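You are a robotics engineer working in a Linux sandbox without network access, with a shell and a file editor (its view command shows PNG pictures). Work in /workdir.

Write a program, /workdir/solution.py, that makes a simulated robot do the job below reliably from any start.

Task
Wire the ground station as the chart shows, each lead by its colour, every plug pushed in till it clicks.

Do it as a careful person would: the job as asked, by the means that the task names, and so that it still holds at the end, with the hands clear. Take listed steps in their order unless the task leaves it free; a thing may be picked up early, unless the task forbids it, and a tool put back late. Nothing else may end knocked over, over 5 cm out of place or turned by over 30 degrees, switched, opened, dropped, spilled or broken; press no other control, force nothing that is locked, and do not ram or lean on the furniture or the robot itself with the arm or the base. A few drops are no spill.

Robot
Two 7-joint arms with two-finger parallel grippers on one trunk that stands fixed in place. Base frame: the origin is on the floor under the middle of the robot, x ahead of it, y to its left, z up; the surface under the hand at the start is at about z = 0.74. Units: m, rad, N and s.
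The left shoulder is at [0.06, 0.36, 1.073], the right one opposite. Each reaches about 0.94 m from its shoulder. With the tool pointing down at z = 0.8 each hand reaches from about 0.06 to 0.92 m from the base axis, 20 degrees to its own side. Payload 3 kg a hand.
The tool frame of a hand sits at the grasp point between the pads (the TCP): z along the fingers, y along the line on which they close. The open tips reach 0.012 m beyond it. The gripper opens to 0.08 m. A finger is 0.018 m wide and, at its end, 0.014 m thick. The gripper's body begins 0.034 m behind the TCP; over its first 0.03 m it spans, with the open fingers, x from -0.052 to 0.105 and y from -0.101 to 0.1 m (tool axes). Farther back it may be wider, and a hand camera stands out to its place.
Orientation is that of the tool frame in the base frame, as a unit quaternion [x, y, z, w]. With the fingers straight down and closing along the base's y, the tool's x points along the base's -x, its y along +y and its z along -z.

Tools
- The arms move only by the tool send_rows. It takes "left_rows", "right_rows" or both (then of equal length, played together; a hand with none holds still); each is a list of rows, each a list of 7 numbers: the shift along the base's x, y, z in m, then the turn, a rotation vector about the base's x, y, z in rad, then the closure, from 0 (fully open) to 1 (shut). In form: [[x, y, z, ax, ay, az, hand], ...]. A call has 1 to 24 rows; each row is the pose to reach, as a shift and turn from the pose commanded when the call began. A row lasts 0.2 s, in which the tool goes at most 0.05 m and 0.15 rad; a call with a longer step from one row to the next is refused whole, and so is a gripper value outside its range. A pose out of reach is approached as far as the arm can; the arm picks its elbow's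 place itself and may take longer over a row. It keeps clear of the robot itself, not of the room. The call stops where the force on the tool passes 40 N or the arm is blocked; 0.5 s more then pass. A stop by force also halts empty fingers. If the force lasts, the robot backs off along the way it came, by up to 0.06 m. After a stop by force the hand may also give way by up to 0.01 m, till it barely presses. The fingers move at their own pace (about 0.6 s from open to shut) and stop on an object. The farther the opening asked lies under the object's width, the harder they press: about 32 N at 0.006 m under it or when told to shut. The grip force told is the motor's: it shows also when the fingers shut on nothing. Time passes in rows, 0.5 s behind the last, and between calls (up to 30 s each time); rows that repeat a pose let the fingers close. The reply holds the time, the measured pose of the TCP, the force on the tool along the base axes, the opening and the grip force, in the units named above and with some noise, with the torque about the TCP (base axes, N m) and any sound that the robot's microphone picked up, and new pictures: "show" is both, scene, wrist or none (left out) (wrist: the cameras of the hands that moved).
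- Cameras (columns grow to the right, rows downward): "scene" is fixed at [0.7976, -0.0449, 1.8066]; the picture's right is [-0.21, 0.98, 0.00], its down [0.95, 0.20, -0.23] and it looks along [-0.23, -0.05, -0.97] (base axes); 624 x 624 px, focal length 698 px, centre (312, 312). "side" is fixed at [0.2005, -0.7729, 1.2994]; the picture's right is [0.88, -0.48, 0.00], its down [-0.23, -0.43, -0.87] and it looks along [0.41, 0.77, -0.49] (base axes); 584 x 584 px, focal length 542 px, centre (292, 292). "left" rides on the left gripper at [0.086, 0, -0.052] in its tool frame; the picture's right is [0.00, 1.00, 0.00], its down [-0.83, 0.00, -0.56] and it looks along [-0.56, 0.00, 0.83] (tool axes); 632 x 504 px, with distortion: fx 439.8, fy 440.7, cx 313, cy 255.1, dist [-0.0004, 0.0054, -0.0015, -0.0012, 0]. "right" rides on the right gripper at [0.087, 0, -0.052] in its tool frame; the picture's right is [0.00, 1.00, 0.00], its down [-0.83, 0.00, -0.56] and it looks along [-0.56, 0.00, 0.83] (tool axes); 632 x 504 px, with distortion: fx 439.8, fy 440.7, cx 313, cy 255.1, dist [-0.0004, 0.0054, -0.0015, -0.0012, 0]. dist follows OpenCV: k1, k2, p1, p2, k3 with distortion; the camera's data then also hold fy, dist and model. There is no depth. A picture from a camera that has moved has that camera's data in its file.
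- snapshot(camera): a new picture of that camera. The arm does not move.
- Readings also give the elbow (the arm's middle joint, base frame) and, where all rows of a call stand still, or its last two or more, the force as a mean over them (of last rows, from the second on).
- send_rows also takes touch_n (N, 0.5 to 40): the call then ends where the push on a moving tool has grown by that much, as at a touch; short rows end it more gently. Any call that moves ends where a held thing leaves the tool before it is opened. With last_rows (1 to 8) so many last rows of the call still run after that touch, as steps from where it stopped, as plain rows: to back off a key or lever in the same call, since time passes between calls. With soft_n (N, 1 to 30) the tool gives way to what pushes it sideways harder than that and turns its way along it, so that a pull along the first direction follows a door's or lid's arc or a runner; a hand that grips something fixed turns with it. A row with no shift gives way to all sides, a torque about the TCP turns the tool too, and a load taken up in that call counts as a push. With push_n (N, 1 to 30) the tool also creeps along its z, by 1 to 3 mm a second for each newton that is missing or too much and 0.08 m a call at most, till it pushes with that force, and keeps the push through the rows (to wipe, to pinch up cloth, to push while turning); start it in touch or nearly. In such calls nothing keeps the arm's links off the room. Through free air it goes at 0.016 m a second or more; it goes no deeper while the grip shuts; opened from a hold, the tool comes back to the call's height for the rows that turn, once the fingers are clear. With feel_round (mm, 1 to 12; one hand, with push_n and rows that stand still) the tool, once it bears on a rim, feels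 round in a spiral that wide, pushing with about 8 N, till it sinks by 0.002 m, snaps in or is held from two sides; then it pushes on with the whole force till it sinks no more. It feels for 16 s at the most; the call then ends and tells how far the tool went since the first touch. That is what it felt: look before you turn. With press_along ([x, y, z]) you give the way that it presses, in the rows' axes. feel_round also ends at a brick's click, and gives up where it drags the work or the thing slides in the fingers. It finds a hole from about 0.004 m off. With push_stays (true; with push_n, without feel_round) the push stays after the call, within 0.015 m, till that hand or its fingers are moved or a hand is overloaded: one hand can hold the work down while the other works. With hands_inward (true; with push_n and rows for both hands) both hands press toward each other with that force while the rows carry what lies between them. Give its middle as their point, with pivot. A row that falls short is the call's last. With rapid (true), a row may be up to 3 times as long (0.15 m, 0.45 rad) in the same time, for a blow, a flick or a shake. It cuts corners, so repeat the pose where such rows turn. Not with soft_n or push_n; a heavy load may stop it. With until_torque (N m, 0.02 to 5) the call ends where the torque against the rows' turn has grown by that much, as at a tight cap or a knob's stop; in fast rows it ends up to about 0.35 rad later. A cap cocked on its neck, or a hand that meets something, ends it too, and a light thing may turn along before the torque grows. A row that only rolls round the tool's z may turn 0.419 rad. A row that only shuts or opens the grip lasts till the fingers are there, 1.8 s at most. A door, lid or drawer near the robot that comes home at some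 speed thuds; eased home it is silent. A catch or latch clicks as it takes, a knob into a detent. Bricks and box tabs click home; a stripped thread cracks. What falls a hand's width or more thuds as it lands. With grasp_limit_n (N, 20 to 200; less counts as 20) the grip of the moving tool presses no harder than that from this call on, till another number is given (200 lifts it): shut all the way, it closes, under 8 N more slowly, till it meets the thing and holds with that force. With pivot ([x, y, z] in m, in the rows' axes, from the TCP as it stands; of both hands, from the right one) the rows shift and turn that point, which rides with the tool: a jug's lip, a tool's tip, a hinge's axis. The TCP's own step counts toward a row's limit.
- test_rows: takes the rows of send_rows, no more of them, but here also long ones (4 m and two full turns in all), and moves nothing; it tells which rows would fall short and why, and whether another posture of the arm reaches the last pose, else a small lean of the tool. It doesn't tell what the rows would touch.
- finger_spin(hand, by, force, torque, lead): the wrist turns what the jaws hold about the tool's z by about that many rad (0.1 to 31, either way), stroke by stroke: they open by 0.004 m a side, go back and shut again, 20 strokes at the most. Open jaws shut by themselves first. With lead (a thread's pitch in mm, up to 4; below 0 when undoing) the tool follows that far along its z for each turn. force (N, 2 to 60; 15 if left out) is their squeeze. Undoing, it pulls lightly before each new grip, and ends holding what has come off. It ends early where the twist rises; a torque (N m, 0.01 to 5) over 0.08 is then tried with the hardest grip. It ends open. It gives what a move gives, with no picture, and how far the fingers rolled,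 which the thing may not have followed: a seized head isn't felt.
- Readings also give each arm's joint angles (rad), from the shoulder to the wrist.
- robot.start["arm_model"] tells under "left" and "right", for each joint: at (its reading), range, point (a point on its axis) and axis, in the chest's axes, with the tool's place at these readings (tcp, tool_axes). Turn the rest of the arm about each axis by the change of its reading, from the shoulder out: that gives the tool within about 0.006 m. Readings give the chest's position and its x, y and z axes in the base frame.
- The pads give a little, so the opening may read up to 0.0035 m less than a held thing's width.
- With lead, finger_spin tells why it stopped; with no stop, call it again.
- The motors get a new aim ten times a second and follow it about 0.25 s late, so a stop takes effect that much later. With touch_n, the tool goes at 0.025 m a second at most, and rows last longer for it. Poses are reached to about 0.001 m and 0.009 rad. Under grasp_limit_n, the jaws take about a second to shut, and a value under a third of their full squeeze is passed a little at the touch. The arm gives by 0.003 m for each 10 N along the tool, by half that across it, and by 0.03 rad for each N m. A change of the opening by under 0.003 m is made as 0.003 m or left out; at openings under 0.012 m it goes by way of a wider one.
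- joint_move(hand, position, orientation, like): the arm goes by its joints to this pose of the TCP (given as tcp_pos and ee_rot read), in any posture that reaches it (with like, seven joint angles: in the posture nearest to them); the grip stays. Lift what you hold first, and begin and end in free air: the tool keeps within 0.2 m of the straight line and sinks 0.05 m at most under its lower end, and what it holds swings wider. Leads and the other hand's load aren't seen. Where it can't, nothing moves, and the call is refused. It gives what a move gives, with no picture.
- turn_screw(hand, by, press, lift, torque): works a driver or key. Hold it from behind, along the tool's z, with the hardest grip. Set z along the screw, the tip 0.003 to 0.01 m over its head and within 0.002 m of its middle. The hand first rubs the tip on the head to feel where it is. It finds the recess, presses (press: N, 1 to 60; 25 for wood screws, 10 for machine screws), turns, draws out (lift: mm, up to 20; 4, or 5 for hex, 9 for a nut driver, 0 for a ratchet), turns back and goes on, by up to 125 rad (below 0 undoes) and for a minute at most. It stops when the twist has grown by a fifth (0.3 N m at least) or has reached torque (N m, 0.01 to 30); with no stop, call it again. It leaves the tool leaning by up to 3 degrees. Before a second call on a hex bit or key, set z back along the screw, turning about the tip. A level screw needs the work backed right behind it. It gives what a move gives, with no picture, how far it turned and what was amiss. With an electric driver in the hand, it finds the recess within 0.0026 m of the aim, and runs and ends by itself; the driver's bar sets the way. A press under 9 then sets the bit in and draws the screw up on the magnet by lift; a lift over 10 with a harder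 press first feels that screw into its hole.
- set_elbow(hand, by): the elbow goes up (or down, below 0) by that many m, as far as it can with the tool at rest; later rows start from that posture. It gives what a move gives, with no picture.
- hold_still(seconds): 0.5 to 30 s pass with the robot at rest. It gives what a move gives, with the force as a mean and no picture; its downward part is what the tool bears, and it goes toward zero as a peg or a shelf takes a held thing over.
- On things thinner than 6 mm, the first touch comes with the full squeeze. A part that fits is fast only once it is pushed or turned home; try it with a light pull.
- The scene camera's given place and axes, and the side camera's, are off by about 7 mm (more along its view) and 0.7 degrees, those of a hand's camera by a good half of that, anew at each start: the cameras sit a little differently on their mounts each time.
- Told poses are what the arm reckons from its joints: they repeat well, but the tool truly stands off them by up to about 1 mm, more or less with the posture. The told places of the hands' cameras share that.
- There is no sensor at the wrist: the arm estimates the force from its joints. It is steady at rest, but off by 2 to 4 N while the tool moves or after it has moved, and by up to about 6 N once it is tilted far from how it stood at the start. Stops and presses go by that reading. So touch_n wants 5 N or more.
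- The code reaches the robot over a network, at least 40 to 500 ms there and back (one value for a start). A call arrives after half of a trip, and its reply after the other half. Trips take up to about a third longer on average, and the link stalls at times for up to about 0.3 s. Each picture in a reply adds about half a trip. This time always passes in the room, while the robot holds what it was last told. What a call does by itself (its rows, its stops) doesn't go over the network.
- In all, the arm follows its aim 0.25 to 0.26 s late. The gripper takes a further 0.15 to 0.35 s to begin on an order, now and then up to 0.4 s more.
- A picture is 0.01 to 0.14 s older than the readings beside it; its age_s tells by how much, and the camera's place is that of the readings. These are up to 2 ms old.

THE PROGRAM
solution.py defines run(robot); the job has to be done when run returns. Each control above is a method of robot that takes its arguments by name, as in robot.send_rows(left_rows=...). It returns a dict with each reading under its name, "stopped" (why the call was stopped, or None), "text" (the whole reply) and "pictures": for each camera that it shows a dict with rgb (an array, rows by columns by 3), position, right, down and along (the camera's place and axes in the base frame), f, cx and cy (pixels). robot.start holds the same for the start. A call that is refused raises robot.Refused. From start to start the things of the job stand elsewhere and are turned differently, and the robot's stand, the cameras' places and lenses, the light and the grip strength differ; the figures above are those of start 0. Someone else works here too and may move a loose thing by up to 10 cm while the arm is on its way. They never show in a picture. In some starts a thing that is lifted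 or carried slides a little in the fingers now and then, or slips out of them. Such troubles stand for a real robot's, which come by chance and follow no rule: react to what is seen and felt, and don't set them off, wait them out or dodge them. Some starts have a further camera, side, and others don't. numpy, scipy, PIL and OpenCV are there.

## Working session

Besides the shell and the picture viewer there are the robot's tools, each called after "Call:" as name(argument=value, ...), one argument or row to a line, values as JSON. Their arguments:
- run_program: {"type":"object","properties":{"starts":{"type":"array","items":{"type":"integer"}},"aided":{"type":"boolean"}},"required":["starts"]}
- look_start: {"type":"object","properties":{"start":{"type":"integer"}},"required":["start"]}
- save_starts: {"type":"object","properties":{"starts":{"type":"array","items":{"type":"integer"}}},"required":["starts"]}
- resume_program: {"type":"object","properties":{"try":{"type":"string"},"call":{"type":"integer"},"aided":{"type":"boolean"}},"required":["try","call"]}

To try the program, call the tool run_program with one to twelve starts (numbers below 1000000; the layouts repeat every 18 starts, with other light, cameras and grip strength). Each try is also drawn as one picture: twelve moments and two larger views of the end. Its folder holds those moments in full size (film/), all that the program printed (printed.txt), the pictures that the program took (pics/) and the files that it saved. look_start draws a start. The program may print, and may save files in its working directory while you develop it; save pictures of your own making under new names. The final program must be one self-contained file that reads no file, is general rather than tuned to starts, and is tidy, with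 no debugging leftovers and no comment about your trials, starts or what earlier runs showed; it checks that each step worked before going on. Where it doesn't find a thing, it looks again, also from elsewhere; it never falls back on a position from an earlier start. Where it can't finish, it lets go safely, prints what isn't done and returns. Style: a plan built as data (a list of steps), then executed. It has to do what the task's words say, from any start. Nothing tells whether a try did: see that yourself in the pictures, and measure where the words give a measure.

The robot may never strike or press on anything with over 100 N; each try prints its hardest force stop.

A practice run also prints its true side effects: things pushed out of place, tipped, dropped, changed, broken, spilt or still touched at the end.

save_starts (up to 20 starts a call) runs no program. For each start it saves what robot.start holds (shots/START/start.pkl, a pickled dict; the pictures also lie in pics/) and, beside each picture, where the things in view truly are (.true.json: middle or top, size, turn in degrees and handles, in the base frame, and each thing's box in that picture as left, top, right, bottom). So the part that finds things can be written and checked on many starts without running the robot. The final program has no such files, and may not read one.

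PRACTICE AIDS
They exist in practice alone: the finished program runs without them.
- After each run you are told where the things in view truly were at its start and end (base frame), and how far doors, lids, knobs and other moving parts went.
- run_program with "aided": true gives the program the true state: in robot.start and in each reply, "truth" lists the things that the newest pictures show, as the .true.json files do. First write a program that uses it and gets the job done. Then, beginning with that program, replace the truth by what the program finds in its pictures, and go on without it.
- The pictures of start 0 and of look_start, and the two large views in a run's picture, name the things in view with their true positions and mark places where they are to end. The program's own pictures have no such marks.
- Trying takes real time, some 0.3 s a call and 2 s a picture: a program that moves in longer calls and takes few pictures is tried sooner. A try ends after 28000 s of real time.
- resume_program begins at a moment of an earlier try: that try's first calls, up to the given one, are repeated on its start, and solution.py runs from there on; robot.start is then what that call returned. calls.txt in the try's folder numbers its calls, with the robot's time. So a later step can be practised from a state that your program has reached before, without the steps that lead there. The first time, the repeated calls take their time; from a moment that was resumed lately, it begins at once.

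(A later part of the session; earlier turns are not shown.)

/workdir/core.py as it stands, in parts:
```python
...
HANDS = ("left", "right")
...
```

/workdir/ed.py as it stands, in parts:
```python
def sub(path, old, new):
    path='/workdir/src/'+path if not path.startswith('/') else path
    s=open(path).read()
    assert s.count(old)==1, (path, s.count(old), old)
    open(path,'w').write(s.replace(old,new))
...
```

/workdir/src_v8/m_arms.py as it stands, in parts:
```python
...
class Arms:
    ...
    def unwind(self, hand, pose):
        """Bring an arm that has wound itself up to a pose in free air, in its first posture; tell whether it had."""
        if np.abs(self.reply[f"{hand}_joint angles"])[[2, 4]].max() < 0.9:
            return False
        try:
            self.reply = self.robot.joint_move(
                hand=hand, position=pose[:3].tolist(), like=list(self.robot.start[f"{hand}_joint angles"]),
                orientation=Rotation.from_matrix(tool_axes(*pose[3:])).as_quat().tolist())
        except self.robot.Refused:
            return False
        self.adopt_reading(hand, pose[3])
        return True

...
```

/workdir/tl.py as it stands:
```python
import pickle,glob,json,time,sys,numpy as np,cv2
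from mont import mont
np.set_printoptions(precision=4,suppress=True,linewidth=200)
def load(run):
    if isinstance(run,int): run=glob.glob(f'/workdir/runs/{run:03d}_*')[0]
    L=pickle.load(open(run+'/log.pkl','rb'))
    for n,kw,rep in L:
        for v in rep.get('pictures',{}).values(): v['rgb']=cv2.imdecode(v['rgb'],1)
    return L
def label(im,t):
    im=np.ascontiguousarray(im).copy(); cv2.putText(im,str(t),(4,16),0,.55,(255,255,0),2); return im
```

```bash
cd /workdir && python3 - <<'E'
from vz import *
vals=[];st=[];after=[]
for d in sorted(glob.glob('/workdir/runs/02[2-6]*')+glob.glob('/workdir/runs/01[6-8]*')):
    try: L=pickle.load(open(d+'/log.pkl','rb'))
    except: continue
    if '025_' in d: continue
    for h in HANDS: st.append(np.abs(L[0][2][h+'_joint angles'])[[2,4]].max())
    for i,(n,kw,r) in enumerate(L):
        if n=='joint_move': after.append(np.abs(r[kw['hand']+'_joint angles'])[[2,4]].max())
        if len(r.get('pictures',{}))==2 and i>8:
            for h in HANDS:
                if r[h+'_tcp_pos'][2]>1.09: vals.append(np.abs(r[h+'_joint angles'])[[2,4]].max())
print(np.histogram(vals,[0,.1,.2,.3,.4,.5,.6,.7,.8,.9,1.2,4])); print(np.round(sorted(st)[-5:],2), np.round(sorted(after)[-8:],2), len(after))
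E
```

```text
(array([ 277, 1089,  680,  433,  320,  261,  155,  133,   98,   30,   15]), array([0. , 0.1, 0.2, 0.3, 0.4, 0.5, 0.6, 0.7, 0.8, 0.9, 1.2, 4. ]))
[0.13 0.13 0.14 0.15 0.17] [0.23 0.23 0.28 0.29 0.3  0.3  0.43 0.44] 38
```

```bash
cd /workdir && python3 - <<'E'
from ed import *
sub('m_arms.py','[[2, 4]].max() < 0.9:','[[2, 4]].max() < 0.6:')
E
./build.sh final && python3 lint.py solution.py; wc -l solution.py; md5sum solution.py; grep -n "open(\|pickle\|truth\|start[0-9]" solution.py; cp -r src src_v9; cp solution.py final_v2.py; python3 -c "
import random; random.seed(5)
print([ (lambda n: n - n%18 + k)(random.randrange(8100+k*5000, 13000+k*5000)) for k in range(18)])"
```

```text
lines 1749 long [] trailing []
['        print(f"Step {step.action} failed: {trouble}")', '            print(f"{state}: {\', \'.join(socket.name for socket in SOCKETS if socket in sockets)}")', '        print("All plugs are in.")']
triple blank []
1749 solution.py
eff07eb2cea0dca497073fce82964d00  solution.py
[10188, 16021, 22430, 23331, 31918, 35141, 38526, 44377, 49022, 56151, 61948, 65117, 71220, 77557, 78944, 87801, 90142, 93221]
```

Call:
run_program(
  starts=[10188,16021,22430,23331,31918,35141],
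)

```text
start 10188: the program ran to its end; ended at 869 s after 323 calls; force stops 0; side effects: none; picture: runs/027_start10188/film.png
truly, at the start (base frame, m): yellow lead middle [0.43, 0.052, 0.742]; yellow plug middle [0.567, 0.075, 0.746], turned -99.0 degrees; yellow plug middle [0.552, -0.013, 0.746], turned -99.0 degrees; green lead middle [0.496, -0.379, 0.744]; green plug middle [0.595, -0.285, 0.746], turned -66.0 degrees; green plug middle [0.632, -0.368, 0.746], turned -66.0 degrees; white lead middle [0.525, -0.306, 0.743]; white plug middle [0.603, -0.185, 0.746], turned -53.0 degrees; white plug middle [0.661, -0.275, 0.746], turned -58.0 degrees; red lead middle [0.576, 0.157, 0.743]; red plug middle [0.697, 0.201, 0.746], turned -81.0 degrees; red plug middle [0.711, 0.112, 0.746], turned -81.0 degrees; blue lead middle [0.541, -0.202, 0.744]; blue plug middle [0.658, -0.123, 0.746], turned -76.0 degrees; blue plug middle [0.672, -0.217, 0.746], turned -69.0 degrees
truly, at the end (base frame, m): yellow lead middle [0.6, 0.146, 0.759]; yellow plug middle [0.728, 0.169, 0.782], turned -90.0 degrees; yellow plug middle [0.728, 0.097, 0.782], turned -90.0 degrees; green lead middle [0.602, -0.039, 0.76]; green plug middle [0.726, 0.045, 0.782], turned -90.0 degrees; green plug middle [0.726, -0.127, 0.782], turned -90.0 degrees; white lead middle [0.611, -0.128, 0.76]; white plug middle [0.728, -0.007, 0.782], turned -90.0 degrees; white plug middle [0.728, -0.252, 0.782], turned -90.0 degrees; red lead middle [0.621, 0.079, 0.76]; red plug middle [0.726, 0.221, 0.782], turned -90.0 degrees; red plug middle [0.726, -0.075, 0.782], turned -90.0 degrees; blue lead middle [0.6, -0.24, 0.76]; blue plug middle [0.726, -0.179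, 0.782], turned -90.0 degrees; blue plug middle [0.726, -0.304, 0.782], turned -90.0 degrees
All plugs are in.

start 16021: the program ran to its end; ended at 936 s after 337 calls; force stops 0; side effects: none; picture: runs/027_start16021/film.png
truly, at the start (base frame, m): yellow lead middle [0.461, 0.284, 0.743]; yellow plug middle [0.605, 0.278, 0.746], turned -110.0 degrees; yellow plug middle [0.562, 0.198, 0.746], turned -106.0 degrees; green lead middle [0.482, -0.21, 0.743]; green plug middle [0.615, -0.179, 0.746], turned -96.0 degrees; green plug middle [0.606, -0.269, 0.746], turned -96.0 degrees; white lead middle [0.396, -0.023, 0.744]; white plug middle [0.532, -0.002, 0.747], turned -99.0 degrees; white plug middle [0.519, -0.087, 0.746], turned -104.0 degrees; red lead middle [0.436, 0.339, 0.744]; red plug middle [0.553, 0.408, 0.746], turned -78.0 degrees; red plug middle [0.572, 0.32, 0.747], turned -78.0 degrees; blue lead middle [0.476, -0.034, 0.743]; blue plug middle [0.59, 0.041, 0.746], turned -76.0 degrees; blue plug middle [0.612, -0.047, 0.746], turned -76.0 degrees
truly, at the end (base frame, m): yellow lead middle [0.507, 0.28, 0.758]; yellow plug middle [0.628, 0.247, 0.782], turned -90.0 degrees; yellow plug middle [0.628, 0.319, 0.782], turned -90.0 degrees; green lead middle [0.502, 0.112, 0.76]; green plug middle [0.626, 0.195, 0.782], turned -90.0 degrees; green plug middle [0.626, 0.023, 0.782], turned -90.0 degrees; white lead middle [0.512, 0.015, 0.76]; white plug middle [0.628, 0.143, 0.782], turned -90.0 degrees; white plug middle [0.628, -0.102, 0.782], turned -90.0 degrees; red lead middle [0.52, 0.217, 0.764]; red plug middle [0.626, 0.371, 0.782], turned -90.0 degrees; red plug middle [0.626, 0.075, 0.782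], turned -90.0 degrees; blue lead middle [0.522, -0.064, 0.76]; blue plug middle [0.626, -0.154, 0.782], turned -90.0 degrees; blue plug middle [0.626, -0.029, 0.782], turned -90.0 degrees
All plugs are in.

start 22430: the program ran to its end; ended at 1002 s after 364 calls; force stops 0; side effects: none; picture: runs/027_start22430/film.png
truly, at the start (base frame, m): yellow lead middle [0.352, 0.229, 0.743]; yellow plug middle [0.492, 0.191, 0.746], turned -125.0 degrees; yellow plug middle [0.419, 0.108, 0.747], turned -129.0 degrees; green lead middle [0.335, -0.267, 0.743]; green plug middle [0.433, -0.172, 0.746], turned -65.0 degrees; green plug middle [0.471, -0.254, 0.746], turned -65.0 degrees; white lead middle [0.429, -0.119, 0.745]; white plug middle [0.561, -0.083, 0.746], turned -95.0 degrees; white plug middle [0.553, -0.173, 0.746], turned -95.0 degrees; red lead middle [0.409, 0.359, 0.743]; red plug middle [0.542, 0.327, 0.746], turned -123.0 degrees; red plug middle [0.493, 0.251, 0.746], turned -123.0 degrees; blue lead middle [0.424, 0.096, 0.743]; blue plug middle [0.56, 0.088, 0.746], turned -114.0 degrees; blue plug middle [0.525, 0.005, 0.746], turned -113.0 degrees; wiring chart middle [0.828, 0.027, 0.873], turned -84.0 degrees
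truly, at the end (base frame, m): yellow lead middle [0.45, 0.169, 0.758]; yellow plug middle [0.578, 0.219, 0.782], turned -90.0 degrees; yellow plug middle [0.578, 0.147, 0.782], turned -90.0 degrees; green lead middle [0.453, 0.012, 0.759]; green plug middle [0.576, 0.095, 0.782], turned -90.0 degrees; green plug middle [0.576, -0.077, 0.782], turned -90.0 degrees; white lead middle [0.461, -0.08, 0.761]; white plug middle [0.578, 0.043, 0.782], turned -90.0 degrees; white plug middle [0.578, -0.202, 0.782], turned -90.0 degrees; red lead middle [0.469, 0.123, 0.765]; red plug middle [0.576, 0.271, 0.782], turned -90.0 degrees; red plug middle [0.576, -0.025, 0.782], turned -90.0 degrees; blue lead middle [0.45, -0.183, 0.76]; blue plug middle [0.576, -0.129, 0.782], turned -90.0 degrees; blue plug middle [0.576, -0.254, 0.782], turned -90.0 degrees
All plugs are in.

start 23331: the program ran to its end; ended at 883 s after 328 calls; force stops 0; side effects: none; picture: runs/027_start23331/film.png
truly, at the start (base frame, m): yellow lead middle [0.47, 0.215, 0.743]; yellow plug middle [0.604, 0.18, 0.746], turned -123.0 degrees; yellow plug middle [0.554, 0.105, 0.746], turned -123.0 degrees; green lead middle [0.555, -0.385, 0.743]; green plug middle [0.629, -0.271, 0.746], turned -52.0 degrees; green plug middle [0.685, -0.342, 0.746], turned -52.0 degrees; white lead middle [0.549, -0.158, 0.743]; white plug middle [0.681, -0.115, 0.746], turned -91.0 degrees; white plug middle [0.679, -0.205, 0.746], turned -91.0 degrees; red lead middle [0.536, 0.359, 0.743]; red plug middle [0.673, 0.369, 0.746], turned -105.0 degrees; red plug middle [0.649, 0.282, 0.746], turned -105.0 degrees; blue lead middle [0.542, -0.019, 0.743]; blue plug middle [0.668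, 0.035, 0.746], turned -86.0 degrees; blue plug middle [0.674, -0.055, 0.746], turned -86.0 degrees
truly, at the end (base frame, m): yellow lead middle [0.6, 0.173, 0.758]; yellow plug middle [0.728, 0.219, 0.782], turned -90.0 degrees; yellow plug middle [0.728, 0.147, 0.782], turned -90.0 degrees; green lead middle [0.603, 0.011, 0.759]; green plug middle [0.726, 0.095, 0.782], turned -90.0 degrees; green plug middle [0.726, -0.077, 0.782], turned -90.0 degrees; white lead middle [0.611, -0.078, 0.759]; white plug middle [0.728, 0.043, 0.782], turned -90.0 degrees; white plug middle [0.728, -0.202, 0.782], turned -90.0 degrees; red lead middle [0.619, 0.123, 0.764]; red plug middle [0.726, 0.271, 0.782], turned -90.0 degrees; red plug middle [0.726, -0.025, 0.782], turned -90.0 degrees; blue lead middle [0.6, -0.189, 0.76]; blue plug middle [0.726, -0.129, 0.782], turned -90.0 degrees; blue plug middle [0.726, -0.254, 0.782], turned -90.0 degrees
All plugs are in.

start 31918: the program ran to its end; ended at 970 s after 363 calls; force stops 0; side effects: none; picture: runs/027_start31918/film.png
truly, at the start (base frame, m): yellow lead middle [0.385, 0.31, 0.743]; yellow plug middle [0.522, 0.287, 0.746], turned -118.0 degrees; yellow plug middle [0.479, 0.208, 0.746], turned -118.0 degrees; green lead middle [0.396, -0.172, 0.743]; green plug middle [0.526, -0.13, 0.746], turned -91.0 degrees; green plug middle [0.524, -0.22, 0.746], turned -91.0 degrees; white lead middle [0.331, 0.021, 0.743]; white plug middle [0.465, 0.013, 0.746], turned -106.0 degrees; white plug middle [0.442, -0.063, 0.746], turned -114.0 degrees; red lead middle [0.482, 0.439, 0.743]; red plug middle [0.58, 0.535, 0.746], turned -65.0 degrees; red plug middle [0.618, 0.454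, 0.746], turned -65.0 degrees; blue lead middle [0.424, 0.1, 0.743]; blue plug middle [0.551, 0.152, 0.746], turned -86.0 degrees; blue plug middle [0.555, 0.062, 0.746], turned -93.0 degrees; wiring chart middle [0.857, 0.045, 0.873], turned -89.0 degrees
truly, at the end (base frame, m): yellow lead middle [0.45, 0.296, 0.759]; yellow plug middle [0.578, 0.319, 0.782], turned -90.0 degrees; yellow plug middle [0.578, 0.247, 0.782], turned -90.0 degrees; green lead middle [0.453, 0.112, 0.759]; green plug middle [0.576, 0.195, 0.782], turned -90.0 degrees; green plug middle [0.576, 0.023, 0.782], turned -90.0 degrees; white lead middle [0.461, 0.022, 0.759]; white plug middle [0.578, 0.143, 0.782], turned -90.0 degrees; white plug middle [0.578, -0.102, 0.782], turned -90.0 degrees; red lead middle [0.469, 0.223, 0.765]; red plug middle [0.576, 0.371, 0.782], turned -90.0 degrees; red plug middle [0.576, 0.075, 0.782], turned -90.0 degrees; blue lead middle [0.45, -0.089, 0.76]; blue plug middle [0.576, -0.029, 0.782], turned -90.0 degrees; blue plug middle [0.576, -0.154, 0.782], turned -90.0 degrees
All plugs are in.

start 35141: the program ran to its end; ended at 996 s after 373 calls; force stops 0; side effects: none; picture: runs/027_start35141/film.png
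truly, at the start (base frame, m): yellow lead middle [0.594, 0.242, 0.746]; yellow plug middle [0.718, 0.173, 0.746], turned -143.0 degrees; yellow plug middle [0.635, 0.109, 0.747], turned -133.0 degrees; green lead middle [0.44, -0.338, 0.742]; green plug middle [0.545, -0.251, 0.746], turned -70.0 degrees; green plug middle [0.576, -0.336, 0.746], turned -70.0 degrees; white lead middle [0.522, -0.13, 0.743]; white plug middle [0.655, -0.091, 0.746], turned -93.0 degrees; white plug middle [0.651, -0.181, 0.746], turned -93.0 degrees; red lead middle [0.554, 0.269, 0.743]; red plug middle [0.648, 0.368, 0.746], turned -63.0 degrees; red plug middle [0.69, 0.288, 0.746], turned -64.0 degrees; blue lead middle [0.573, 0.111, 0.743]; blue plug middle [0.705, 0.103, 0.746], turned -123.0 degrees; blue plug middle [0.676, 0.016, 0.746], turned -116.0 degrees
truly, at the end (base frame, m): yellow lead middle [0.599, 0.173, 0.759]; yellow plug middle [0.728, 0.219, 0.782], turned -90.0 degrees; yellow plug middle [0.728, 0.147, 0.782], turned -90.0 degrees; green lead middle [0.602, 0.012, 0.76]; green plug middle [0.726, 0.095, 0.782], turned -90.0 degrees; green plug middle [0.726, -0.077, 0.782], turned -90.0 degrees; white lead middle [0.611, -0.078, 0.76]; white plug middle [0.728, 0.043, 0.782], turned -90.0 degrees; white plug middle [0.728, -0.202, 0.782], turned -90.0 degrees; red lead middle [0.619, 0.123, 0.766]; red plug middle [0.726, 0.271, 0.782], turned -90.0 degrees; red plug middle [0.726, -0.025, 0.782], turned -90.0 degrees; blue lead middle [0.6, -0.183, 0.76]; blue plug middle [0.726, -0.129, 0.782], turned -90.0 degrees; blue plug middle [0.726, -0.254, 0.782], turned -90.0 degrees
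Step lay_aside failed: the blue plug couldn't be laid aside
All plugs are in.
```

Call:
run_program(
  starts=[38526,44377,49022,56151,61948,65117],
)

```text
start 38526: the program ran to its end; ended at 1092 s after 380 calls; force stops 0; side effects: none; picture: runs/028_start38526/film.png
truly, at the start (base frame, m): yellow lead middle [0.459, 0.184, 0.743]; yellow plug middle [0.593, 0.147, 0.746], turned -124.0 degrees; yellow plug middle [0.542, 0.073, 0.746], turned -124.0 degrees; green lead middle [0.559, -0.442, 0.743]; green plug middle [0.686, -0.39, 0.746], turned -87.0 degrees; green plug middle [0.691, -0.48, 0.746], turned -87.0 degrees; white lead middle [0.432, -0.232, 0.743]; white plug middle [0.565, -0.193, 0.746], turned -92.0 degrees; white plug middle [0.561, -0.282, 0.746], turned -92.0 degrees; red lead middle [0.475, 0.343, 0.743]; red plug middle [0.607, 0.309, 0.746], turned -124.0 degrees; red plug middle [0.557, 0.234, 0.746], turned -124.0 degrees; blue lead middle [0.385, -0.075, 0.743]; blue plug middle [0.505, -0.009, 0.746], turned -81.0 degrees; blue plug middle [0.52, -0.098, 0.746], turned -81.0 degrees; wiring chart middle [0.867, 0.067, 0.873], turned -87.0 degrees
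truly, at the end (base frame, m): yellow lead middle [0.501, 0.118, 0.758]; yellow plug middle [0.628, 0.169, 0.782], turned -90.0 degrees; yellow plug middle [0.628, 0.097, 0.782], turned -90.0 degrees; green lead middle [0.503, -0.039, 0.759]; green plug middle [0.626, 0.045, 0.782], turned -90.0 degrees; green plug middle [0.626, -0.127, 0.782], turned -90.0 degrees; white lead middle [0.512, -0.138, 0.759]; white plug middle [0.628, -0.007, 0.782], turned -90.0 degrees; white plug middle [0.628, -0.252, 0.782], turned -90.0 degrees; red lead middle [0.519, 0.073, 0.764]; red plug middle [0.626, 0.221, 0.782], turned -90.0 degrees; red plug middle [0.626, -0.075, 0.782], turned -90.0 degrees; blue lead middle [0.514, -0.196, 0.765]; blue plug middle [0.626, -0.179, 0.782], turned -90.0 degrees; blue plug middle [0.626, -0.304, 0.782], turned -90.0 degrees
All plugs are in.

start 44377: the program ran to its end; ended at 879 s after 319 calls; force stops 0; side effects: none; picture: runs/028_start44377/film.png
truly, at the start (base frame, m): yellow lead middle [0.387, 0.191, 0.743]; yellow plug middle [0.496, 0.277, 0.746], turned -70.0 degrees; yellow plug middle [0.526, 0.193, 0.746], turned -70.0 degrees; green lead middle [0.433, -0.196, 0.744]; green plug middle [0.524, -0.101, 0.747], turned -68.0 degrees; green plug middle [0.577, -0.186, 0.746], turned -70.0 degrees; white lead middle [0.419, -0.089, 0.743]; white plug middle [0.553, -0.053, 0.746], turned -94.0 degrees; white plug middle [0.547, -0.145, 0.746], turned -94.0 degrees; red lead middle [0.446, 0.394, 0.743]; red plug middle [0.581, 0.414, 0.746], turned -101.0 degrees; red plug middle [0.565, 0.326, 0.746], turned -101.0 degrees; blue lead middle [0.457, 0.112, 0.743]; blue plug middle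 [0.602, 0.133, 0.746], turned -121.0 degrees; blue plug middle [0.556, 0.056, 0.746], turned -121.0 degrees
truly, at the end (base frame, m): yellow lead middle [0.501, 0.218, 0.757]; yellow plug middle [0.628, 0.269, 0.782], turned -90.0 degrees; yellow plug middle [0.628, 0.197, 0.782], turned -90.0 degrees; green lead middle [0.503, 0.061, 0.759]; green plug middle [0.626, 0.145, 0.782], turned -90.0 degrees; green plug middle [0.626, -0.027, 0.782], turned -90.0 degrees; white lead middle [0.511, -0.028, 0.759]; white plug middle [0.628, 0.093, 0.782], turned -90.0 degrees; white plug middle [0.628, -0.152, 0.782], turned -90.0 degrees; red lead middle [0.519, 0.173, 0.763]; red plug middle [0.626, 0.321, 0.782], turned -90.0 degrees; red plug middle [0.626, 0.025, 0.782], turned -90.0 degrees; blue lead middle [0.506, -0.172, 0.76]; blue plug middle [0.626, -0.079, 0.782], turned -90.0 degrees; blue plug middle [0.626, -0.204, 0.782], turned -90.0 degrees
All plugs are in.

start 49022: the program ran to its end; ended at 1050 s after 341 calls; force stops 0; side effects: none; picture: runs/028_start49022/film.png
truly, at the start (base frame, m): yellow lead middle [0.524, 0.1, 0.743]; yellow plug middle [0.627, 0.193, 0.746], turned -67.0 degrees; yellow plug middle [0.663, 0.111, 0.746], turned -67.0 degrees; green lead middle [0.365, -0.206, 0.741]; green plug middle [0.502, -0.206, 0.746], turned -109.0 degrees; green plug middle [0.472, -0.291, 0.746], turned -109.0 degrees; white lead middle [0.463, -0.205, 0.743]; white plug middle [0.601, -0.194, 0.746], turned -104.0 degrees; white plug middle [0.579, -0.281, 0.746], turned -104.0 degrees; red lead middle [0.511, 0.36, 0.743]; red plug middle [0.645, 0.333, 0.746], turned -120.0 degrees; red plug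 middle [0.6, 0.256, 0.746], turned -120.0 degrees; blue lead middle [0.49, -0.055, 0.743]; blue plug middle [0.584, 0.045, 0.746], turned -62.0 degrees; blue plug middle [0.626, -0.035, 0.746], turned -62.0 degrees
truly, at the end (base frame, m): yellow lead middle [0.55, 0.12, 0.759]; yellow plug middle [0.678, 0.169, 0.782], turned -90.0 degrees; yellow plug middle [0.678, 0.097, 0.782], turned -90.0 degrees; green lead middle [0.553, -0.038, 0.759]; green plug middle [0.676, 0.045, 0.782], turned -90.0 degrees; green plug middle [0.676, -0.127, 0.782], turned -90.0 degrees; white lead middle [0.561, -0.132, 0.76]; white plug middle [0.678, -0.007, 0.782], turned -90.0 degrees; white plug middle [0.678, -0.252, 0.782], turned -90.0 degrees; red lead middle [0.569, 0.072, 0.765]; red plug middle [0.676, 0.221, 0.782], turned -90.0 degrees; red plug middle [0.676, -0.075, 0.782], turned -90.0 degrees; blue lead middle [0.55, -0.243, 0.76]; blue plug middle [0.676, -0.179, 0.782], turned -90.0 degrees; blue plug middle [0.676, -0.304, 0.782], turned -90.0 degrees
All plugs are in.

start 56151: the program ran to its end; ended at 957 s after 357 calls; force stops 0; side effects: none; picture: runs/028_start56151/film.png
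truly, at the start (base frame, m): yellow lead middle [0.425, 0.167, 0.743]; yellow plug middle [0.505, 0.28, 0.746], turned -54.0 degrees; yellow plug middle [0.558, 0.207, 0.746], turned -54.0 degrees; green lead middle [0.4, -0.22, 0.743]; green plug middle [0.535, -0.241, 0.746], turned -118.0 degrees; green plug middle [0.493, -0.321, 0.746], turned -118.0 degrees; white lead middle [0.419, 0.001, 0.744]; white plug middle [0.549, 0.048, 0.746], turned -89.0 degrees; white plug middle [0.55, -0.043, 0.746], turned -89.0 degrees; red lead middle [0.502, 0.443, 0.743]; red plug middle [0.636, 0.416, 0.746], turned -120.0 degrees; red plug middle [0.591, 0.338, 0.746], turned -120.0 degrees; blue lead middle [0.416, 0.007, 0.743]; blue plug middle [0.529, 0.084, 0.746], turned -72.0 degrees; blue plug middle [0.553, -0.001, 0.746], turned -76.0 degrees; wiring chart middle [0.885, 0.175, 0.873], turned -90.0 degrees
truly, at the end (base frame, m): yellow lead middle [0.5, 0.22, 0.758]; yellow plug middle [0.628, 0.269, 0.782], turned -90.0 degrees; yellow plug middle [0.628, 0.197, 0.782], turned -90.0 degrees; green lead middle [0.503, 0.061, 0.759]; green plug middle [0.626, 0.145, 0.782], turned -90.0 degrees; green plug middle [0.626, -0.027, 0.782], turned -90.0 degrees; white lead middle [0.516, -0.05, 0.76]; white plug middle [0.628, 0.093, 0.782], turned -90.0 degrees; white plug middle [0.628, -0.152, 0.782], turned -90.0 degrees; red lead middle [0.519, 0.174, 0.764]; red plug middle [0.626, 0.321, 0.782], turned -90.0 degrees; red plug middle [0.626, 0.025, 0.782], turned -90.0 degrees; blue lead middle [0.505, -0.12, 0.759]; blue plug middle [0.626, -0.079, 0.782], turned -90.0 degrees; blue plug middle [0.626, -0.204, 0.782], turned -90.0 degrees
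All plugs are in.

start 61948: the program ran to its end; ended at 950 s after 345 calls; force stops 0; side effects: none; picture: runs/028_start61948/film.png
truly, at the start (base frame, m): yellow lead middle [0.369, 0.057, 0.743]; yellow plug middle [0.507, 0.071, 0.746], turned -102.0 degrees; yellow plug middle [0.489, -0.006, 0.746], turned -98.0 degrees; green lead middle [0.352, -0.441, 0.743]; green plug middle [0.438, -0.337, 0.747], turned -57.0 degrees; green plug middle [0.483, -0.405, 0.746], turned -56.0 degrees; white lead middle [0.457, -0.351, 0.743]; white plug middle [0.55, -0.249, 0.746], turned -62.0 degrees; white plug middle [0.594, -0.328, 0.746], turned -62.0 degrees; red lead middle [0.362, 0.205, 0.743]; red plug middle [0.475, 0.282, 0.746], turned -75.0 degrees; red plug middle [0.499, 0.195, 0.746], turned -75.0 degrees; blue lead middle [0.449, -0.061, 0.743]; blue plug middle [0.586, -0.059, 0.746], turned -108.0 degrees; blue plug middle [0.558, -0.144, 0.746], turned -109.0 degrees
truly, at the end (base frame, m): yellow lead middle [0.5, 0.073, 0.758]; yellow plug middle [0.628, 0.119, 0.782], turned -90.0 degrees; yellow plug middle [0.628, 0.047, 0.782], turned -90.0 degrees; green lead middle [0.514, -0.095, 0.769]; green plug middle [0.626, -0.177, 0.782], turned 177.0 degrees; green plug middle [0.626, -0.005, 0.782], turned -90.0 degrees; white lead middle [0.511, -0.178, 0.76]; white plug middle [0.628, -0.057, 0.782], turned -90.0 degrees; white plug middle [0.628, -0.302, 0.782], turned -90.0 degrees; red lead middle [0.519, 0.023, 0.765]; red plug middle [0.626, 0.171, 0.782], turned -90.0 degrees; red plug middle [0.626, -0.125, 0.782], turned -90.0 degrees; blue lead middle [0.5, -0.287, 0.761]; blue plug middle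 [0.626, -0.229, 0.782], turned -90.0 degrees; blue plug middle [0.626, -0.354, 0.782], turned -90.0 degrees
All plugs are in.

start 65117: the program ran to its end; ended at 916 s after 335 calls; force stops 0; side effects: none; picture: runs/028_start65117/film.png
truly, at the start (base frame, m): yellow lead middle [0.34, 0.217, 0.743]; yellow plug middle [0.473, 0.179, 0.746], turned -124.0 degrees; yellow plug middle [0.422, 0.105, 0.746], turned -124.0 degrees; green lead middle [0.419, -0.347, 0.744]; green plug middle [0.553, -0.316, 0.746], turned -91.0 degrees; green plug middle [0.541, -0.406, 0.746], turned -98.0 degrees; white lead middle [0.429, -0.249, 0.743]; white plug middle [0.555, -0.193, 0.746], turned -84.0 degrees; white plug middle [0.564, -0.282, 0.746], turned -85.0 degrees; red lead middle [0.351, 0.301, 0.743]; red plug middle [0.466, 0.376, 0.746], turned -76.0 degrees; red plug middle [0.488, 0.289, 0.746], turned -77.0 degrees; blue lead middle [0.394, -0.13, 0.743]; blue plug middle [0.492, -0.035, 0.746], turned -65.0 degrees; blue plug middle [0.53, -0.117, 0.746], turned -65.0 degrees; wiring chart middle [0.84, 0.011, 0.873], turned -94.0 degrees
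truly, at the end (base frame, m): yellow lead middle [0.449, 0.176, 0.759]; yellow plug middle [0.578, 0.219, 0.782], turned -90.0 degrees; yellow plug middle [0.578, 0.147, 0.782], turned -90.0 degrees; green lead middle [0.452, 0.011, 0.76]; green plug middle [0.576, 0.095, 0.782], turned -90.0 degrees; green plug middle [0.576, -0.077, 0.782], turned -90.0 degrees; white lead middle [0.464, -0.097, 0.763]; white plug middle [0.578, 0.043, 0.782], turned -90.0 degrees; white plug middle [0.578, -0.202, 0.782], turned -90.0 degrees; red lead middle [0.469, 0.123, 0.764]; red plug middle [0.576, 0.271, 0.782], turned -90.0 degrees; red plug middle [0.576, -0.025, 0.782], turned -90.0 degrees; blue lead middle [0.456, -0.163, 0.761]; blue plug middle [0.576, -0.129, 0.782], turned -90.0 degrees; blue plug middle [0.576, -0.254, 0.782], turned -90.0 degrees
All plugs are in.
```

```bash
cd /workdir && ls runs/028_start61948/pics | grep png | tail -8; python3 - <<'E'
import glob,cv2,numpy as np
fs=sorted(glob.glob('/workdir/runs/028_start61948/pics/*_right.png'),key=lambda f:int(f.split('/')[-1].split('_')[0]))[-2:]
ims=[cv2.resize(cv2.imread(f)[::-1,::-1],None,fx=1.3,fy=1.3,interpolation=cv2.INTER_CUBIC) for f in fs]
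cv2.imwrite('/workdir/v/w.png',np.hstack(ims)); print(fs)
E
```

```text
262_right.png
268_left.png
275_left.png
275_right.png
392_left.png
392_right.png
393_left.png
393_right.png
['/workdir/runs/028_start61948/pics/392_right.png', '/workdir/runs/028_start61948/pics/393_right.png']
```

View /workdir/v/w.png

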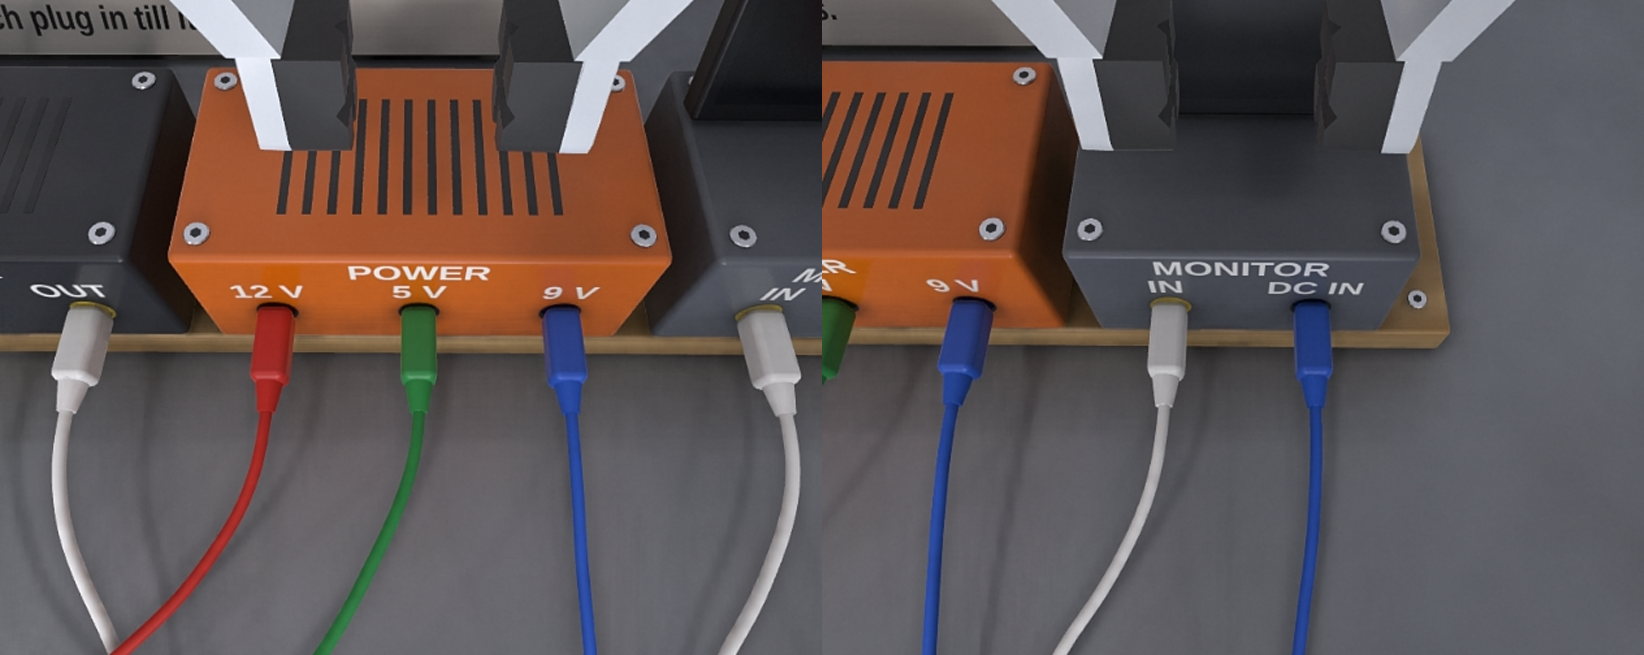

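Call:
run_program(
  starts=[71220,77557,78944,87801,90142,93221],
)

```text
start 71220: the program ran to its end; ended at 911 s after 343 calls; force stops 0; side effects: none; picture: runs/029_start71220/film.png
truly, at the start (base frame, m): yellow lead middle [0.422, 0.129, 0.743]; yellow plug middle [0.545, 0.193, 0.746], turned -81.0 degrees; yellow plug middle [0.558, 0.104, 0.746], turned -81.0 degrees; green lead middle [0.393, -0.357, 0.743]; green plug middle [0.473, -0.246, 0.746], turned -55.0 degrees; green plug middle [0.524, -0.32, 0.746], turned -55.0 degrees; white lead middle [0.39, -0.149, 0.744]; white plug middle [0.521, -0.098, 0.746], turned -84.0 degrees; white plug middle [0.522, -0.187, 0.747], turned -89.0 degrees; red lead middle [0.439, 0.266, 0.743]; red plug middle [0.513, 0.38, 0.746], turned -52.0 degrees; red plug middle [0.569, 0.309, 0.746], turned -52.0 degrees; blue lead middle [0.4, -0.154, 0.743]; blue plug middle [0.499, -0.061, 0.746], turned -67.0 degrees; blue plug middle [0.537, -0.143, 0.746], turned -68.0 degrees; wiring chart middle [0.847, -0.104, 0.873], turned -86.0 degrees
truly, at the end (base frame, m): yellow lead middle [0.449, 0.181, 0.758]; yellow plug middle [0.578, 0.219, 0.782], turned -90.0 degrees; yellow plug middle [0.578, 0.147, 0.782], turned -90.0 degrees; green lead middle [0.453, 0.012, 0.759]; green plug middle [0.576, 0.095, 0.782], turned -90.0 degrees; green plug middle [0.576, -0.077, 0.782], turned -90.0 degrees; white lead middle [0.468, -0.103, 0.759]; white plug middle [0.578, 0.043, 0.782], turned -90.0 degrees; white plug middle [0.578, -0.202, 0.782], turned -90.0 degrees; red lead middle [0.469, 0.123, 0.765]; red plug middle [0.576, 0.271, 0.782], turned -90.0 degrees;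 red plug middle [0.576, -0.025, 0.782], turned -90.0 degrees; blue lead middle [0.454, -0.17, 0.76]; blue plug middle [0.576, -0.129, 0.782], turned -90.0 degrees; blue plug middle [0.576, -0.254, 0.782], turned -90.0 degrees
All plugs are in.

start 77557: the program ran to its end; ended at 1047 s after 336 calls; force stops 0; side effects: none; picture: runs/029_start77557/film.png
truly, at the start (base frame, m): yellow lead middle [0.485, 0.022, 0.743]; yellow plug middle [0.619, 0.059, 0.746], turned -93.0 degrees; yellow plug middle [0.613, -0.031, 0.746], turned -93.0 degrees; green lead middle [0.412, -0.356, 0.743]; green plug middle [0.543, -0.319, 0.746], turned -94.0 degrees; green plug middle [0.538, -0.409, 0.746], turned -94.0 degrees; white lead middle [0.525, -0.145, 0.743]; white plug middle [0.66, -0.175, 0.746], turned -121.0 degrees; white plug middle [0.613, -0.252, 0.746], turned -122.0 degrees; red lead middle [0.506, 0.281, 0.743]; red plug middle [0.627, 0.344, 0.746], turned -82.0 degrees; red plug middle [0.64, 0.255, 0.746], turned -82.0 degrees; blue lead middle [0.46, -0.037, 0.743]; blue plug middle [0.585, 0.02, 0.746], turned -82.0 degrees; blue plug middle [0.59, -0.055, 0.746], turned -84.0 degrees
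truly, at the end (base frame, m): yellow lead middle [0.549, 0.137, 0.758]; yellow plug middle [0.678, 0.169, 0.782], turned -90.0 degrees; yellow plug middle [0.678, 0.097, 0.782], turned -90.0 degrees; green lead middle [0.553, -0.039, 0.759]; green plug middle [0.676, 0.045, 0.782], turned -90.0 degrees; green plug middle [0.676, -0.127, 0.782], turned -90.0 degrees; white lead middle [0.561, -0.131, 0.759]; white plug middle [0.678, -0.007, 0.782], turned -90.0 degrees; white plug middle [0.678, -0.252, 0.782], turned -90.0 degrees; red lead middle [0.569, 0.072, 0.765]; red plug middle [0.676, 0.221, 0.782], turned -90.0 degrees; red plug middle [0.676, -0.075, 0.782], turned -90.0 degrees; blue lead middle [0.55, -0.233, 0.76]; blue plug middle [0.676, -0.179, 0.782], turned -90.0 degrees; blue plug middle [0.676, -0.304, 0.782], turned -90.0 degrees
All plugs are in.

start 78944: the program ran to its end; ended at 902 s after 345 calls; force stops 0; side effects: none; picture: runs/029_start78944/film.png
truly, at the start (base frame, m): yellow lead middle [0.37, 0.133, 0.743]; yellow plug middle [0.505, 0.165, 0.746], turned -95.0 degrees; yellow plug middle [0.496, 0.075, 0.746], turned -95.0 degrees; green lead middle [0.462, -0.454, 0.743]; green plug middle [0.539, -0.341, 0.746], turned -54.0 degrees; green plug middle [0.593, -0.414, 0.746], turned -54.0 degrees; white lead middle [0.472, -0.266, 0.743]; white plug middle [0.585, -0.246, 0.746], turned -77.0 degrees; white plug middle [0.605, -0.333, 0.746], turned -77.0 degrees; red lead middle [0.347, 0.257, 0.742]; red plug middle [0.472, 0.313, 0.746], turned -85.0 degrees; red plug middle [0.48, 0.223, 0.746], turned -85.0 degrees; blue lead middle [0.411, -0.019, 0.743]; blue plug middle [0.537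, 0.034, 0.746], turned -86.0 degrees; blue plug middle [0.543, -0.056, 0.746], turned -86.0 degrees; wiring chart middle [0.886, 0.051, 0.873], turned -94.0 degrees
truly, at the end (base frame, m): yellow lead middle [0.499, 0.13, 0.758]; yellow plug middle [0.628, 0.169, 0.782], turned -90.0 degrees; yellow plug middle [0.628, 0.097, 0.782], turned -90.0 degrees; green lead middle [0.503, -0.038, 0.758]; green plug middle [0.626, 0.045, 0.782], turned -90.0 degrees; green plug middle [0.626, -0.127, 0.782], turned -90.0 degrees; white lead middle [0.517, -0.107, 0.761]; white plug middle [0.628, -0.007, 0.782], turned -90.0 degrees; white plug middle [0.628, -0.252, 0.782], turned -90.0 degrees; red lead middle [0.519, 0.073, 0.764]; red plug middle [0.626, 0.221, 0.782], turned -90.0 degrees; red plug middle [0.626, -0.075, 0.782], turned -90.0 degrees; blue lead middle [0.5, -0.246, 0.76]; blue plug middle [0.626, -0.179, 0.782], turned -90.0 degrees; blue plug middle [0.626, -0.304, 0.782], turned -90.0 degrees
All plugs are in.

start 87801: the program ran to its end; ended at 912 s after 344 calls; force stops 0; side effects: none; picture: runs/029_start87801/film.png
truly, at the start (base frame, m): yellow lead middle [0.457, 0.208, 0.743]; yellow plug middle [0.594, 0.226, 0.746], turned -101.0 degrees; yellow plug middle [0.577, 0.138, 0.746], turned -101.0 degrees; green lead middle [0.381, -0.335, 0.743]; green plug middle [0.48, -0.241, 0.746], turned -66.0 degrees; green plug middle [0.517, -0.323, 0.746], turned -66.0 degrees; white lead middle [0.443, -0.025, 0.743]; white plug middle [0.58, 0.004, 0.746], turned -97.0 degrees; white plug middle [0.567, -0.085, 0.746], turned -97.0 degrees; red lead middle [0.579, 0.351, 0.743]; red plug middle [0.676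, 0.432, 0.746], turned -59.0 degrees; red plug middle [0.722, 0.355, 0.746], turned -59.0 degrees; blue lead middle [0.43, 0.006, 0.743]; blue plug middle [0.559, 0.048, 0.746], turned -92.0 degrees; blue plug middle [0.56, -0.042, 0.746], turned -93.0 degrees
truly, at the end (base frame, m): yellow lead middle [0.501, 0.166, 0.758]; yellow plug middle [0.628, 0.219, 0.782], turned -90.0 degrees; yellow plug middle [0.628, 0.147, 0.782], turned -90.0 degrees; green lead middle [0.502, 0.012, 0.76]; green plug middle [0.626, 0.095, 0.782], turned -90.0 degrees; green plug middle [0.626, -0.077, 0.782], turned -90.0 degrees; white lead middle [0.514, -0.096, 0.76]; white plug middle [0.628, 0.043, 0.782], turned -90.0 degrees; white plug middle [0.628, -0.202, 0.782], turned -90.0 degrees; red lead middle [0.521, 0.132, 0.766]; red plug middle [0.626, 0.271, 0.782], turned -90.0 degrees; red plug middle [0.626, -0.025, 0.782], turned -90.0 degrees; blue lead middle [0.508, -0.158, 0.761]; blue plug middle [0.626, -0.129, 0.782], turned -90.0 degrees; blue plug middle [0.626, -0.254, 0.782], turned -90.0 degrees
All plugs are in.

start 90142: the program ran to its end; ended at 840 s after 329 calls; force stops 0; side effects: none; picture: runs/029_start90142/film.png
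truly, at the start (base frame, m): yellow lead middle [0.387, 0.262, 0.743]; yellow plug middle [0.526, 0.255, 0.746], turned -112.0 degrees; yellow plug middle [0.493, 0.172, 0.746], turned -112.0 degrees; green lead middle [0.463, -0.238, 0.743]; green plug middle [0.595, -0.2, 0.746], turned -93.0 degrees; green plug middle [0.589, -0.29, 0.746], turned -93.0 degrees; white lead middle [0.451, -0.096, 0.743]; white plug middle [0.583, -0.054, 0.746], turned -91.0 degrees; white plug middle [0.581, -0.144, 0.746], turned -91.0 degrees; red lead middle [0.447, 0.484, 0.743]; red plug middle [0.583, 0.468, 0.746], turned -116.0 degrees; red plug middle [0.543, 0.387, 0.746], turned -116.0 degrees; blue lead middle [0.439, 0.116, 0.743]; blue plug middle [0.576, 0.113, 0.746], turned -110.0 degrees; blue plug middle [0.545, 0.029, 0.746], turned -110.0 degrees
truly, at the end (base frame, m): yellow lead middle [0.5, 0.246, 0.758]; yellow plug middle [0.628, 0.269, 0.782], turned -90.0 degrees; yellow plug middle [0.628, 0.197, 0.782], turned -90.0 degrees; green lead middle [0.503, 0.061, 0.759]; green plug middle [0.626, 0.145, 0.782], turned -90.0 degrees; green plug middle [0.626, -0.027, 0.782], turned -90.0 degrees; white lead middle [0.511, -0.028, 0.759]; white plug middle [0.628, 0.093, 0.782], turned -90.0 degrees; white plug middle [0.628, -0.152, 0.782], turned -90.0 degrees; red lead middle [0.519, 0.173, 0.765]; red plug middle [0.626, 0.321, 0.782], turned -90.0 degrees; red plug middle [0.626, 0.025, 0.782], turned -90.0 degrees; blue lead middle [0.5, -0.139, 0.76]; blue plug middle [0.626, -0.079, 0.782], turned -90.0 degrees; blue plug middle [0.626, -0.204, 0.782], turned -90.0 degrees
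All plugs are in.

start 93221: the program ran to its end; ended at 974 s after 359 calls; force stops 0; side effects: none; picture: runs/029_start93221/film.png
truly, at the start (base frame, m): yellow lead middle [0.326, -0.012, 0.743]; yellow plug middle [0.414, 0.095, 0.746], turned -59.0 degrees; yellow plug middle [0.463, 0.019, 0.746], turned -62.0 degrees; green lead middle [0.332, -0.424, 0.743]; green plug middle [0.458, -0.373, 0.746], turned -87.0 degrees; green plug middle [0.462, -0.463, 0.746], turned -87.0 degrees; white lead middle [0.349, -0.225, 0.743]; white plug middle [0.494, -0.219, 0.746], turned -115.0 degrees; white plug middle [0.455, -0.3, 0.746], turned -115.0 degrees; red lead middle [0.385, 0.108, 0.743]; red plug middle [0.458, 0.224, 0.746], turned -51.0 degrees; red plug middle [0.514, 0.154, 0.746], turned -51.0 degrees; blue lead middle [0.292, -0.108, 0.743]; blue plug middle [0.429, -0.094, 0.746], turned -102.0 degrees; blue plug middle [0.407, -0.182, 0.746], turned -104.0 degrees; wiring chart middle [0.757, -0.046, 0.873], turned -89.0 degrees
truly, at the end (base frame, m): yellow lead middle [0.4, 0.072, 0.759]; yellow plug middle [0.528, 0.119, 0.782], turned -90.0 degrees; yellow plug middle [0.528, 0.047, 0.782], turned -90.0 degrees; green lead middle [0.402, -0.088, 0.76]; green plug middle [0.526, -0.005, 0.782], turned -90.0 degrees; green plug middle [0.526, -0.177, 0.782], turned -90.0 degrees; white lead middle [0.411, -0.186, 0.76]; white plug middle [0.528, -0.057, 0.782], turned -90.0 degrees; white plug middle [0.528, -0.302, 0.782], turned -90.0 degrees; red lead middle [0.42, 0.024, 0.76]; red plug middle [0.526, 0.171, 0.782], turned -90.0 degrees; red plug middle [0.526, -0.125, 0.782], turned -90.0 degrees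; blue lead middle [0.4, -0.29, 0.76]; blue plug middle [0.526, -0.229, 0.782], turned -90.0 degrees; blue plug middle [0.526, -0.354, 0.782], turned -90.0 degrees
All plugs are in.
```

```bash
cd /workdir && md5sum solution.py final_v2.py && python3 lint.py solution.py | head -3 && grep -niE "open\(|pickle|truth|debug|trial|earlier run|imwrite|import os|import sys" solution.py; grep -n "^import\|^from" solution.py; cat runs/02[7-9]_*/printed.txt | sort | uniq -c
```

```text
eff07eb2cea0dca497073fce82964d00  solution.py
eff07eb2cea0dca497073fce82964d00  final_v2.py
lines 1749 long [] trailing []
['        print(f"Step {step.action} failed: {trouble}")', '            print(f"{state}: {\', \'.join(socket.name for socket in SOCKETS if socket in sockets)}")', '        print("All plugs are in.")']
triple blank []
14:import functools
15:import itertools
16:from collections import Counter, namedtuple
17:from dataclasses import dataclass
19:import cv2
20:import numpy as np
21:from scipy.optimize import least_squares, minimize
22:from scipy.sparse.csgraph import dijkstra
23:from scipy.spatial import cKDTree, distance_matrix
24:from scipy.spatial.transform import Rotation
     18 All plugs are in.
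      1 Step lay_aside failed: the blue plug couldn't be laid aside
```

View /workdir/runs/029_start93221/film.png

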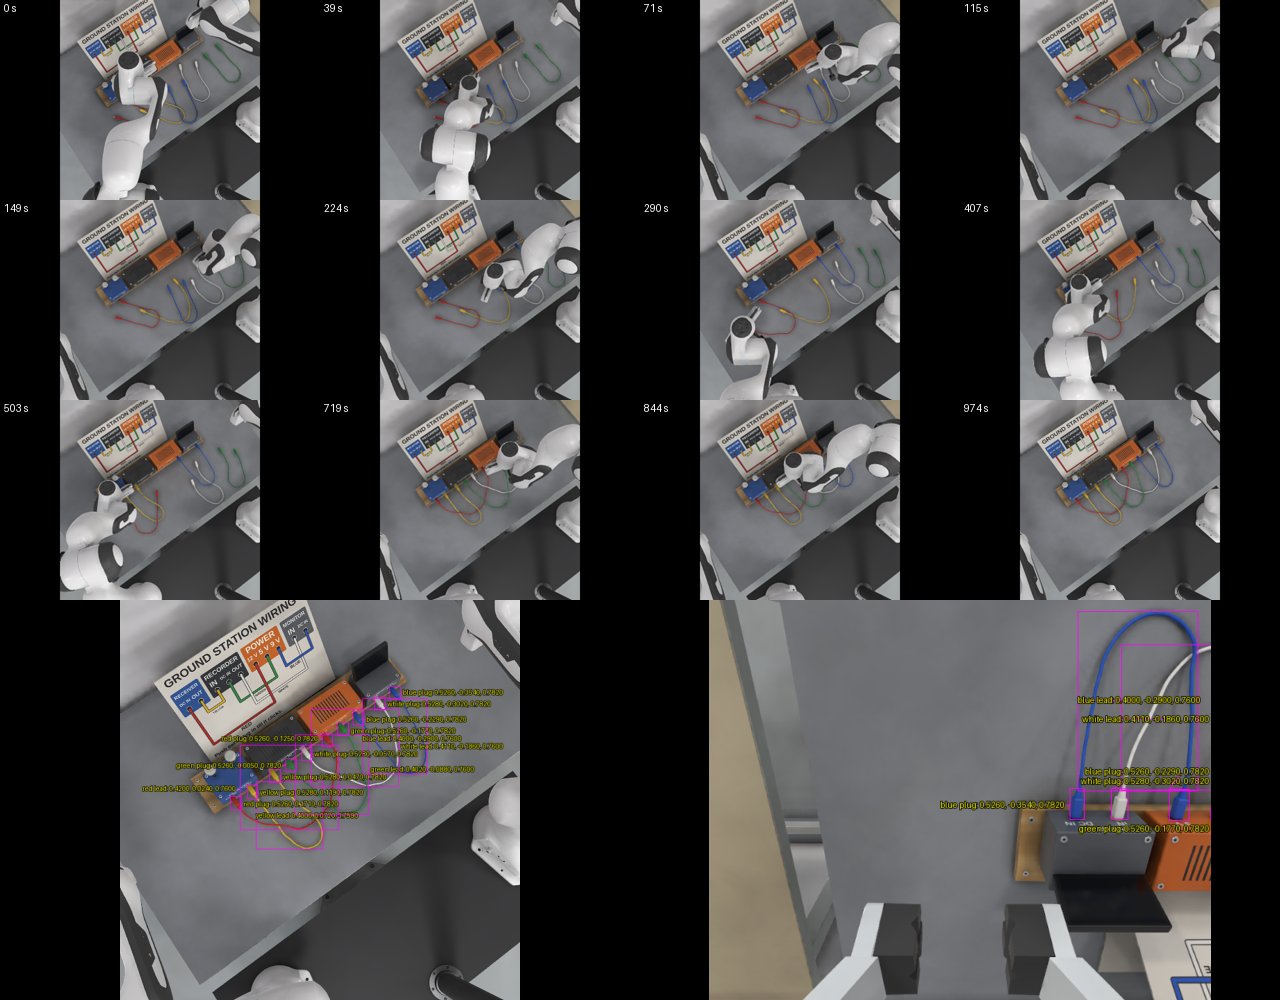

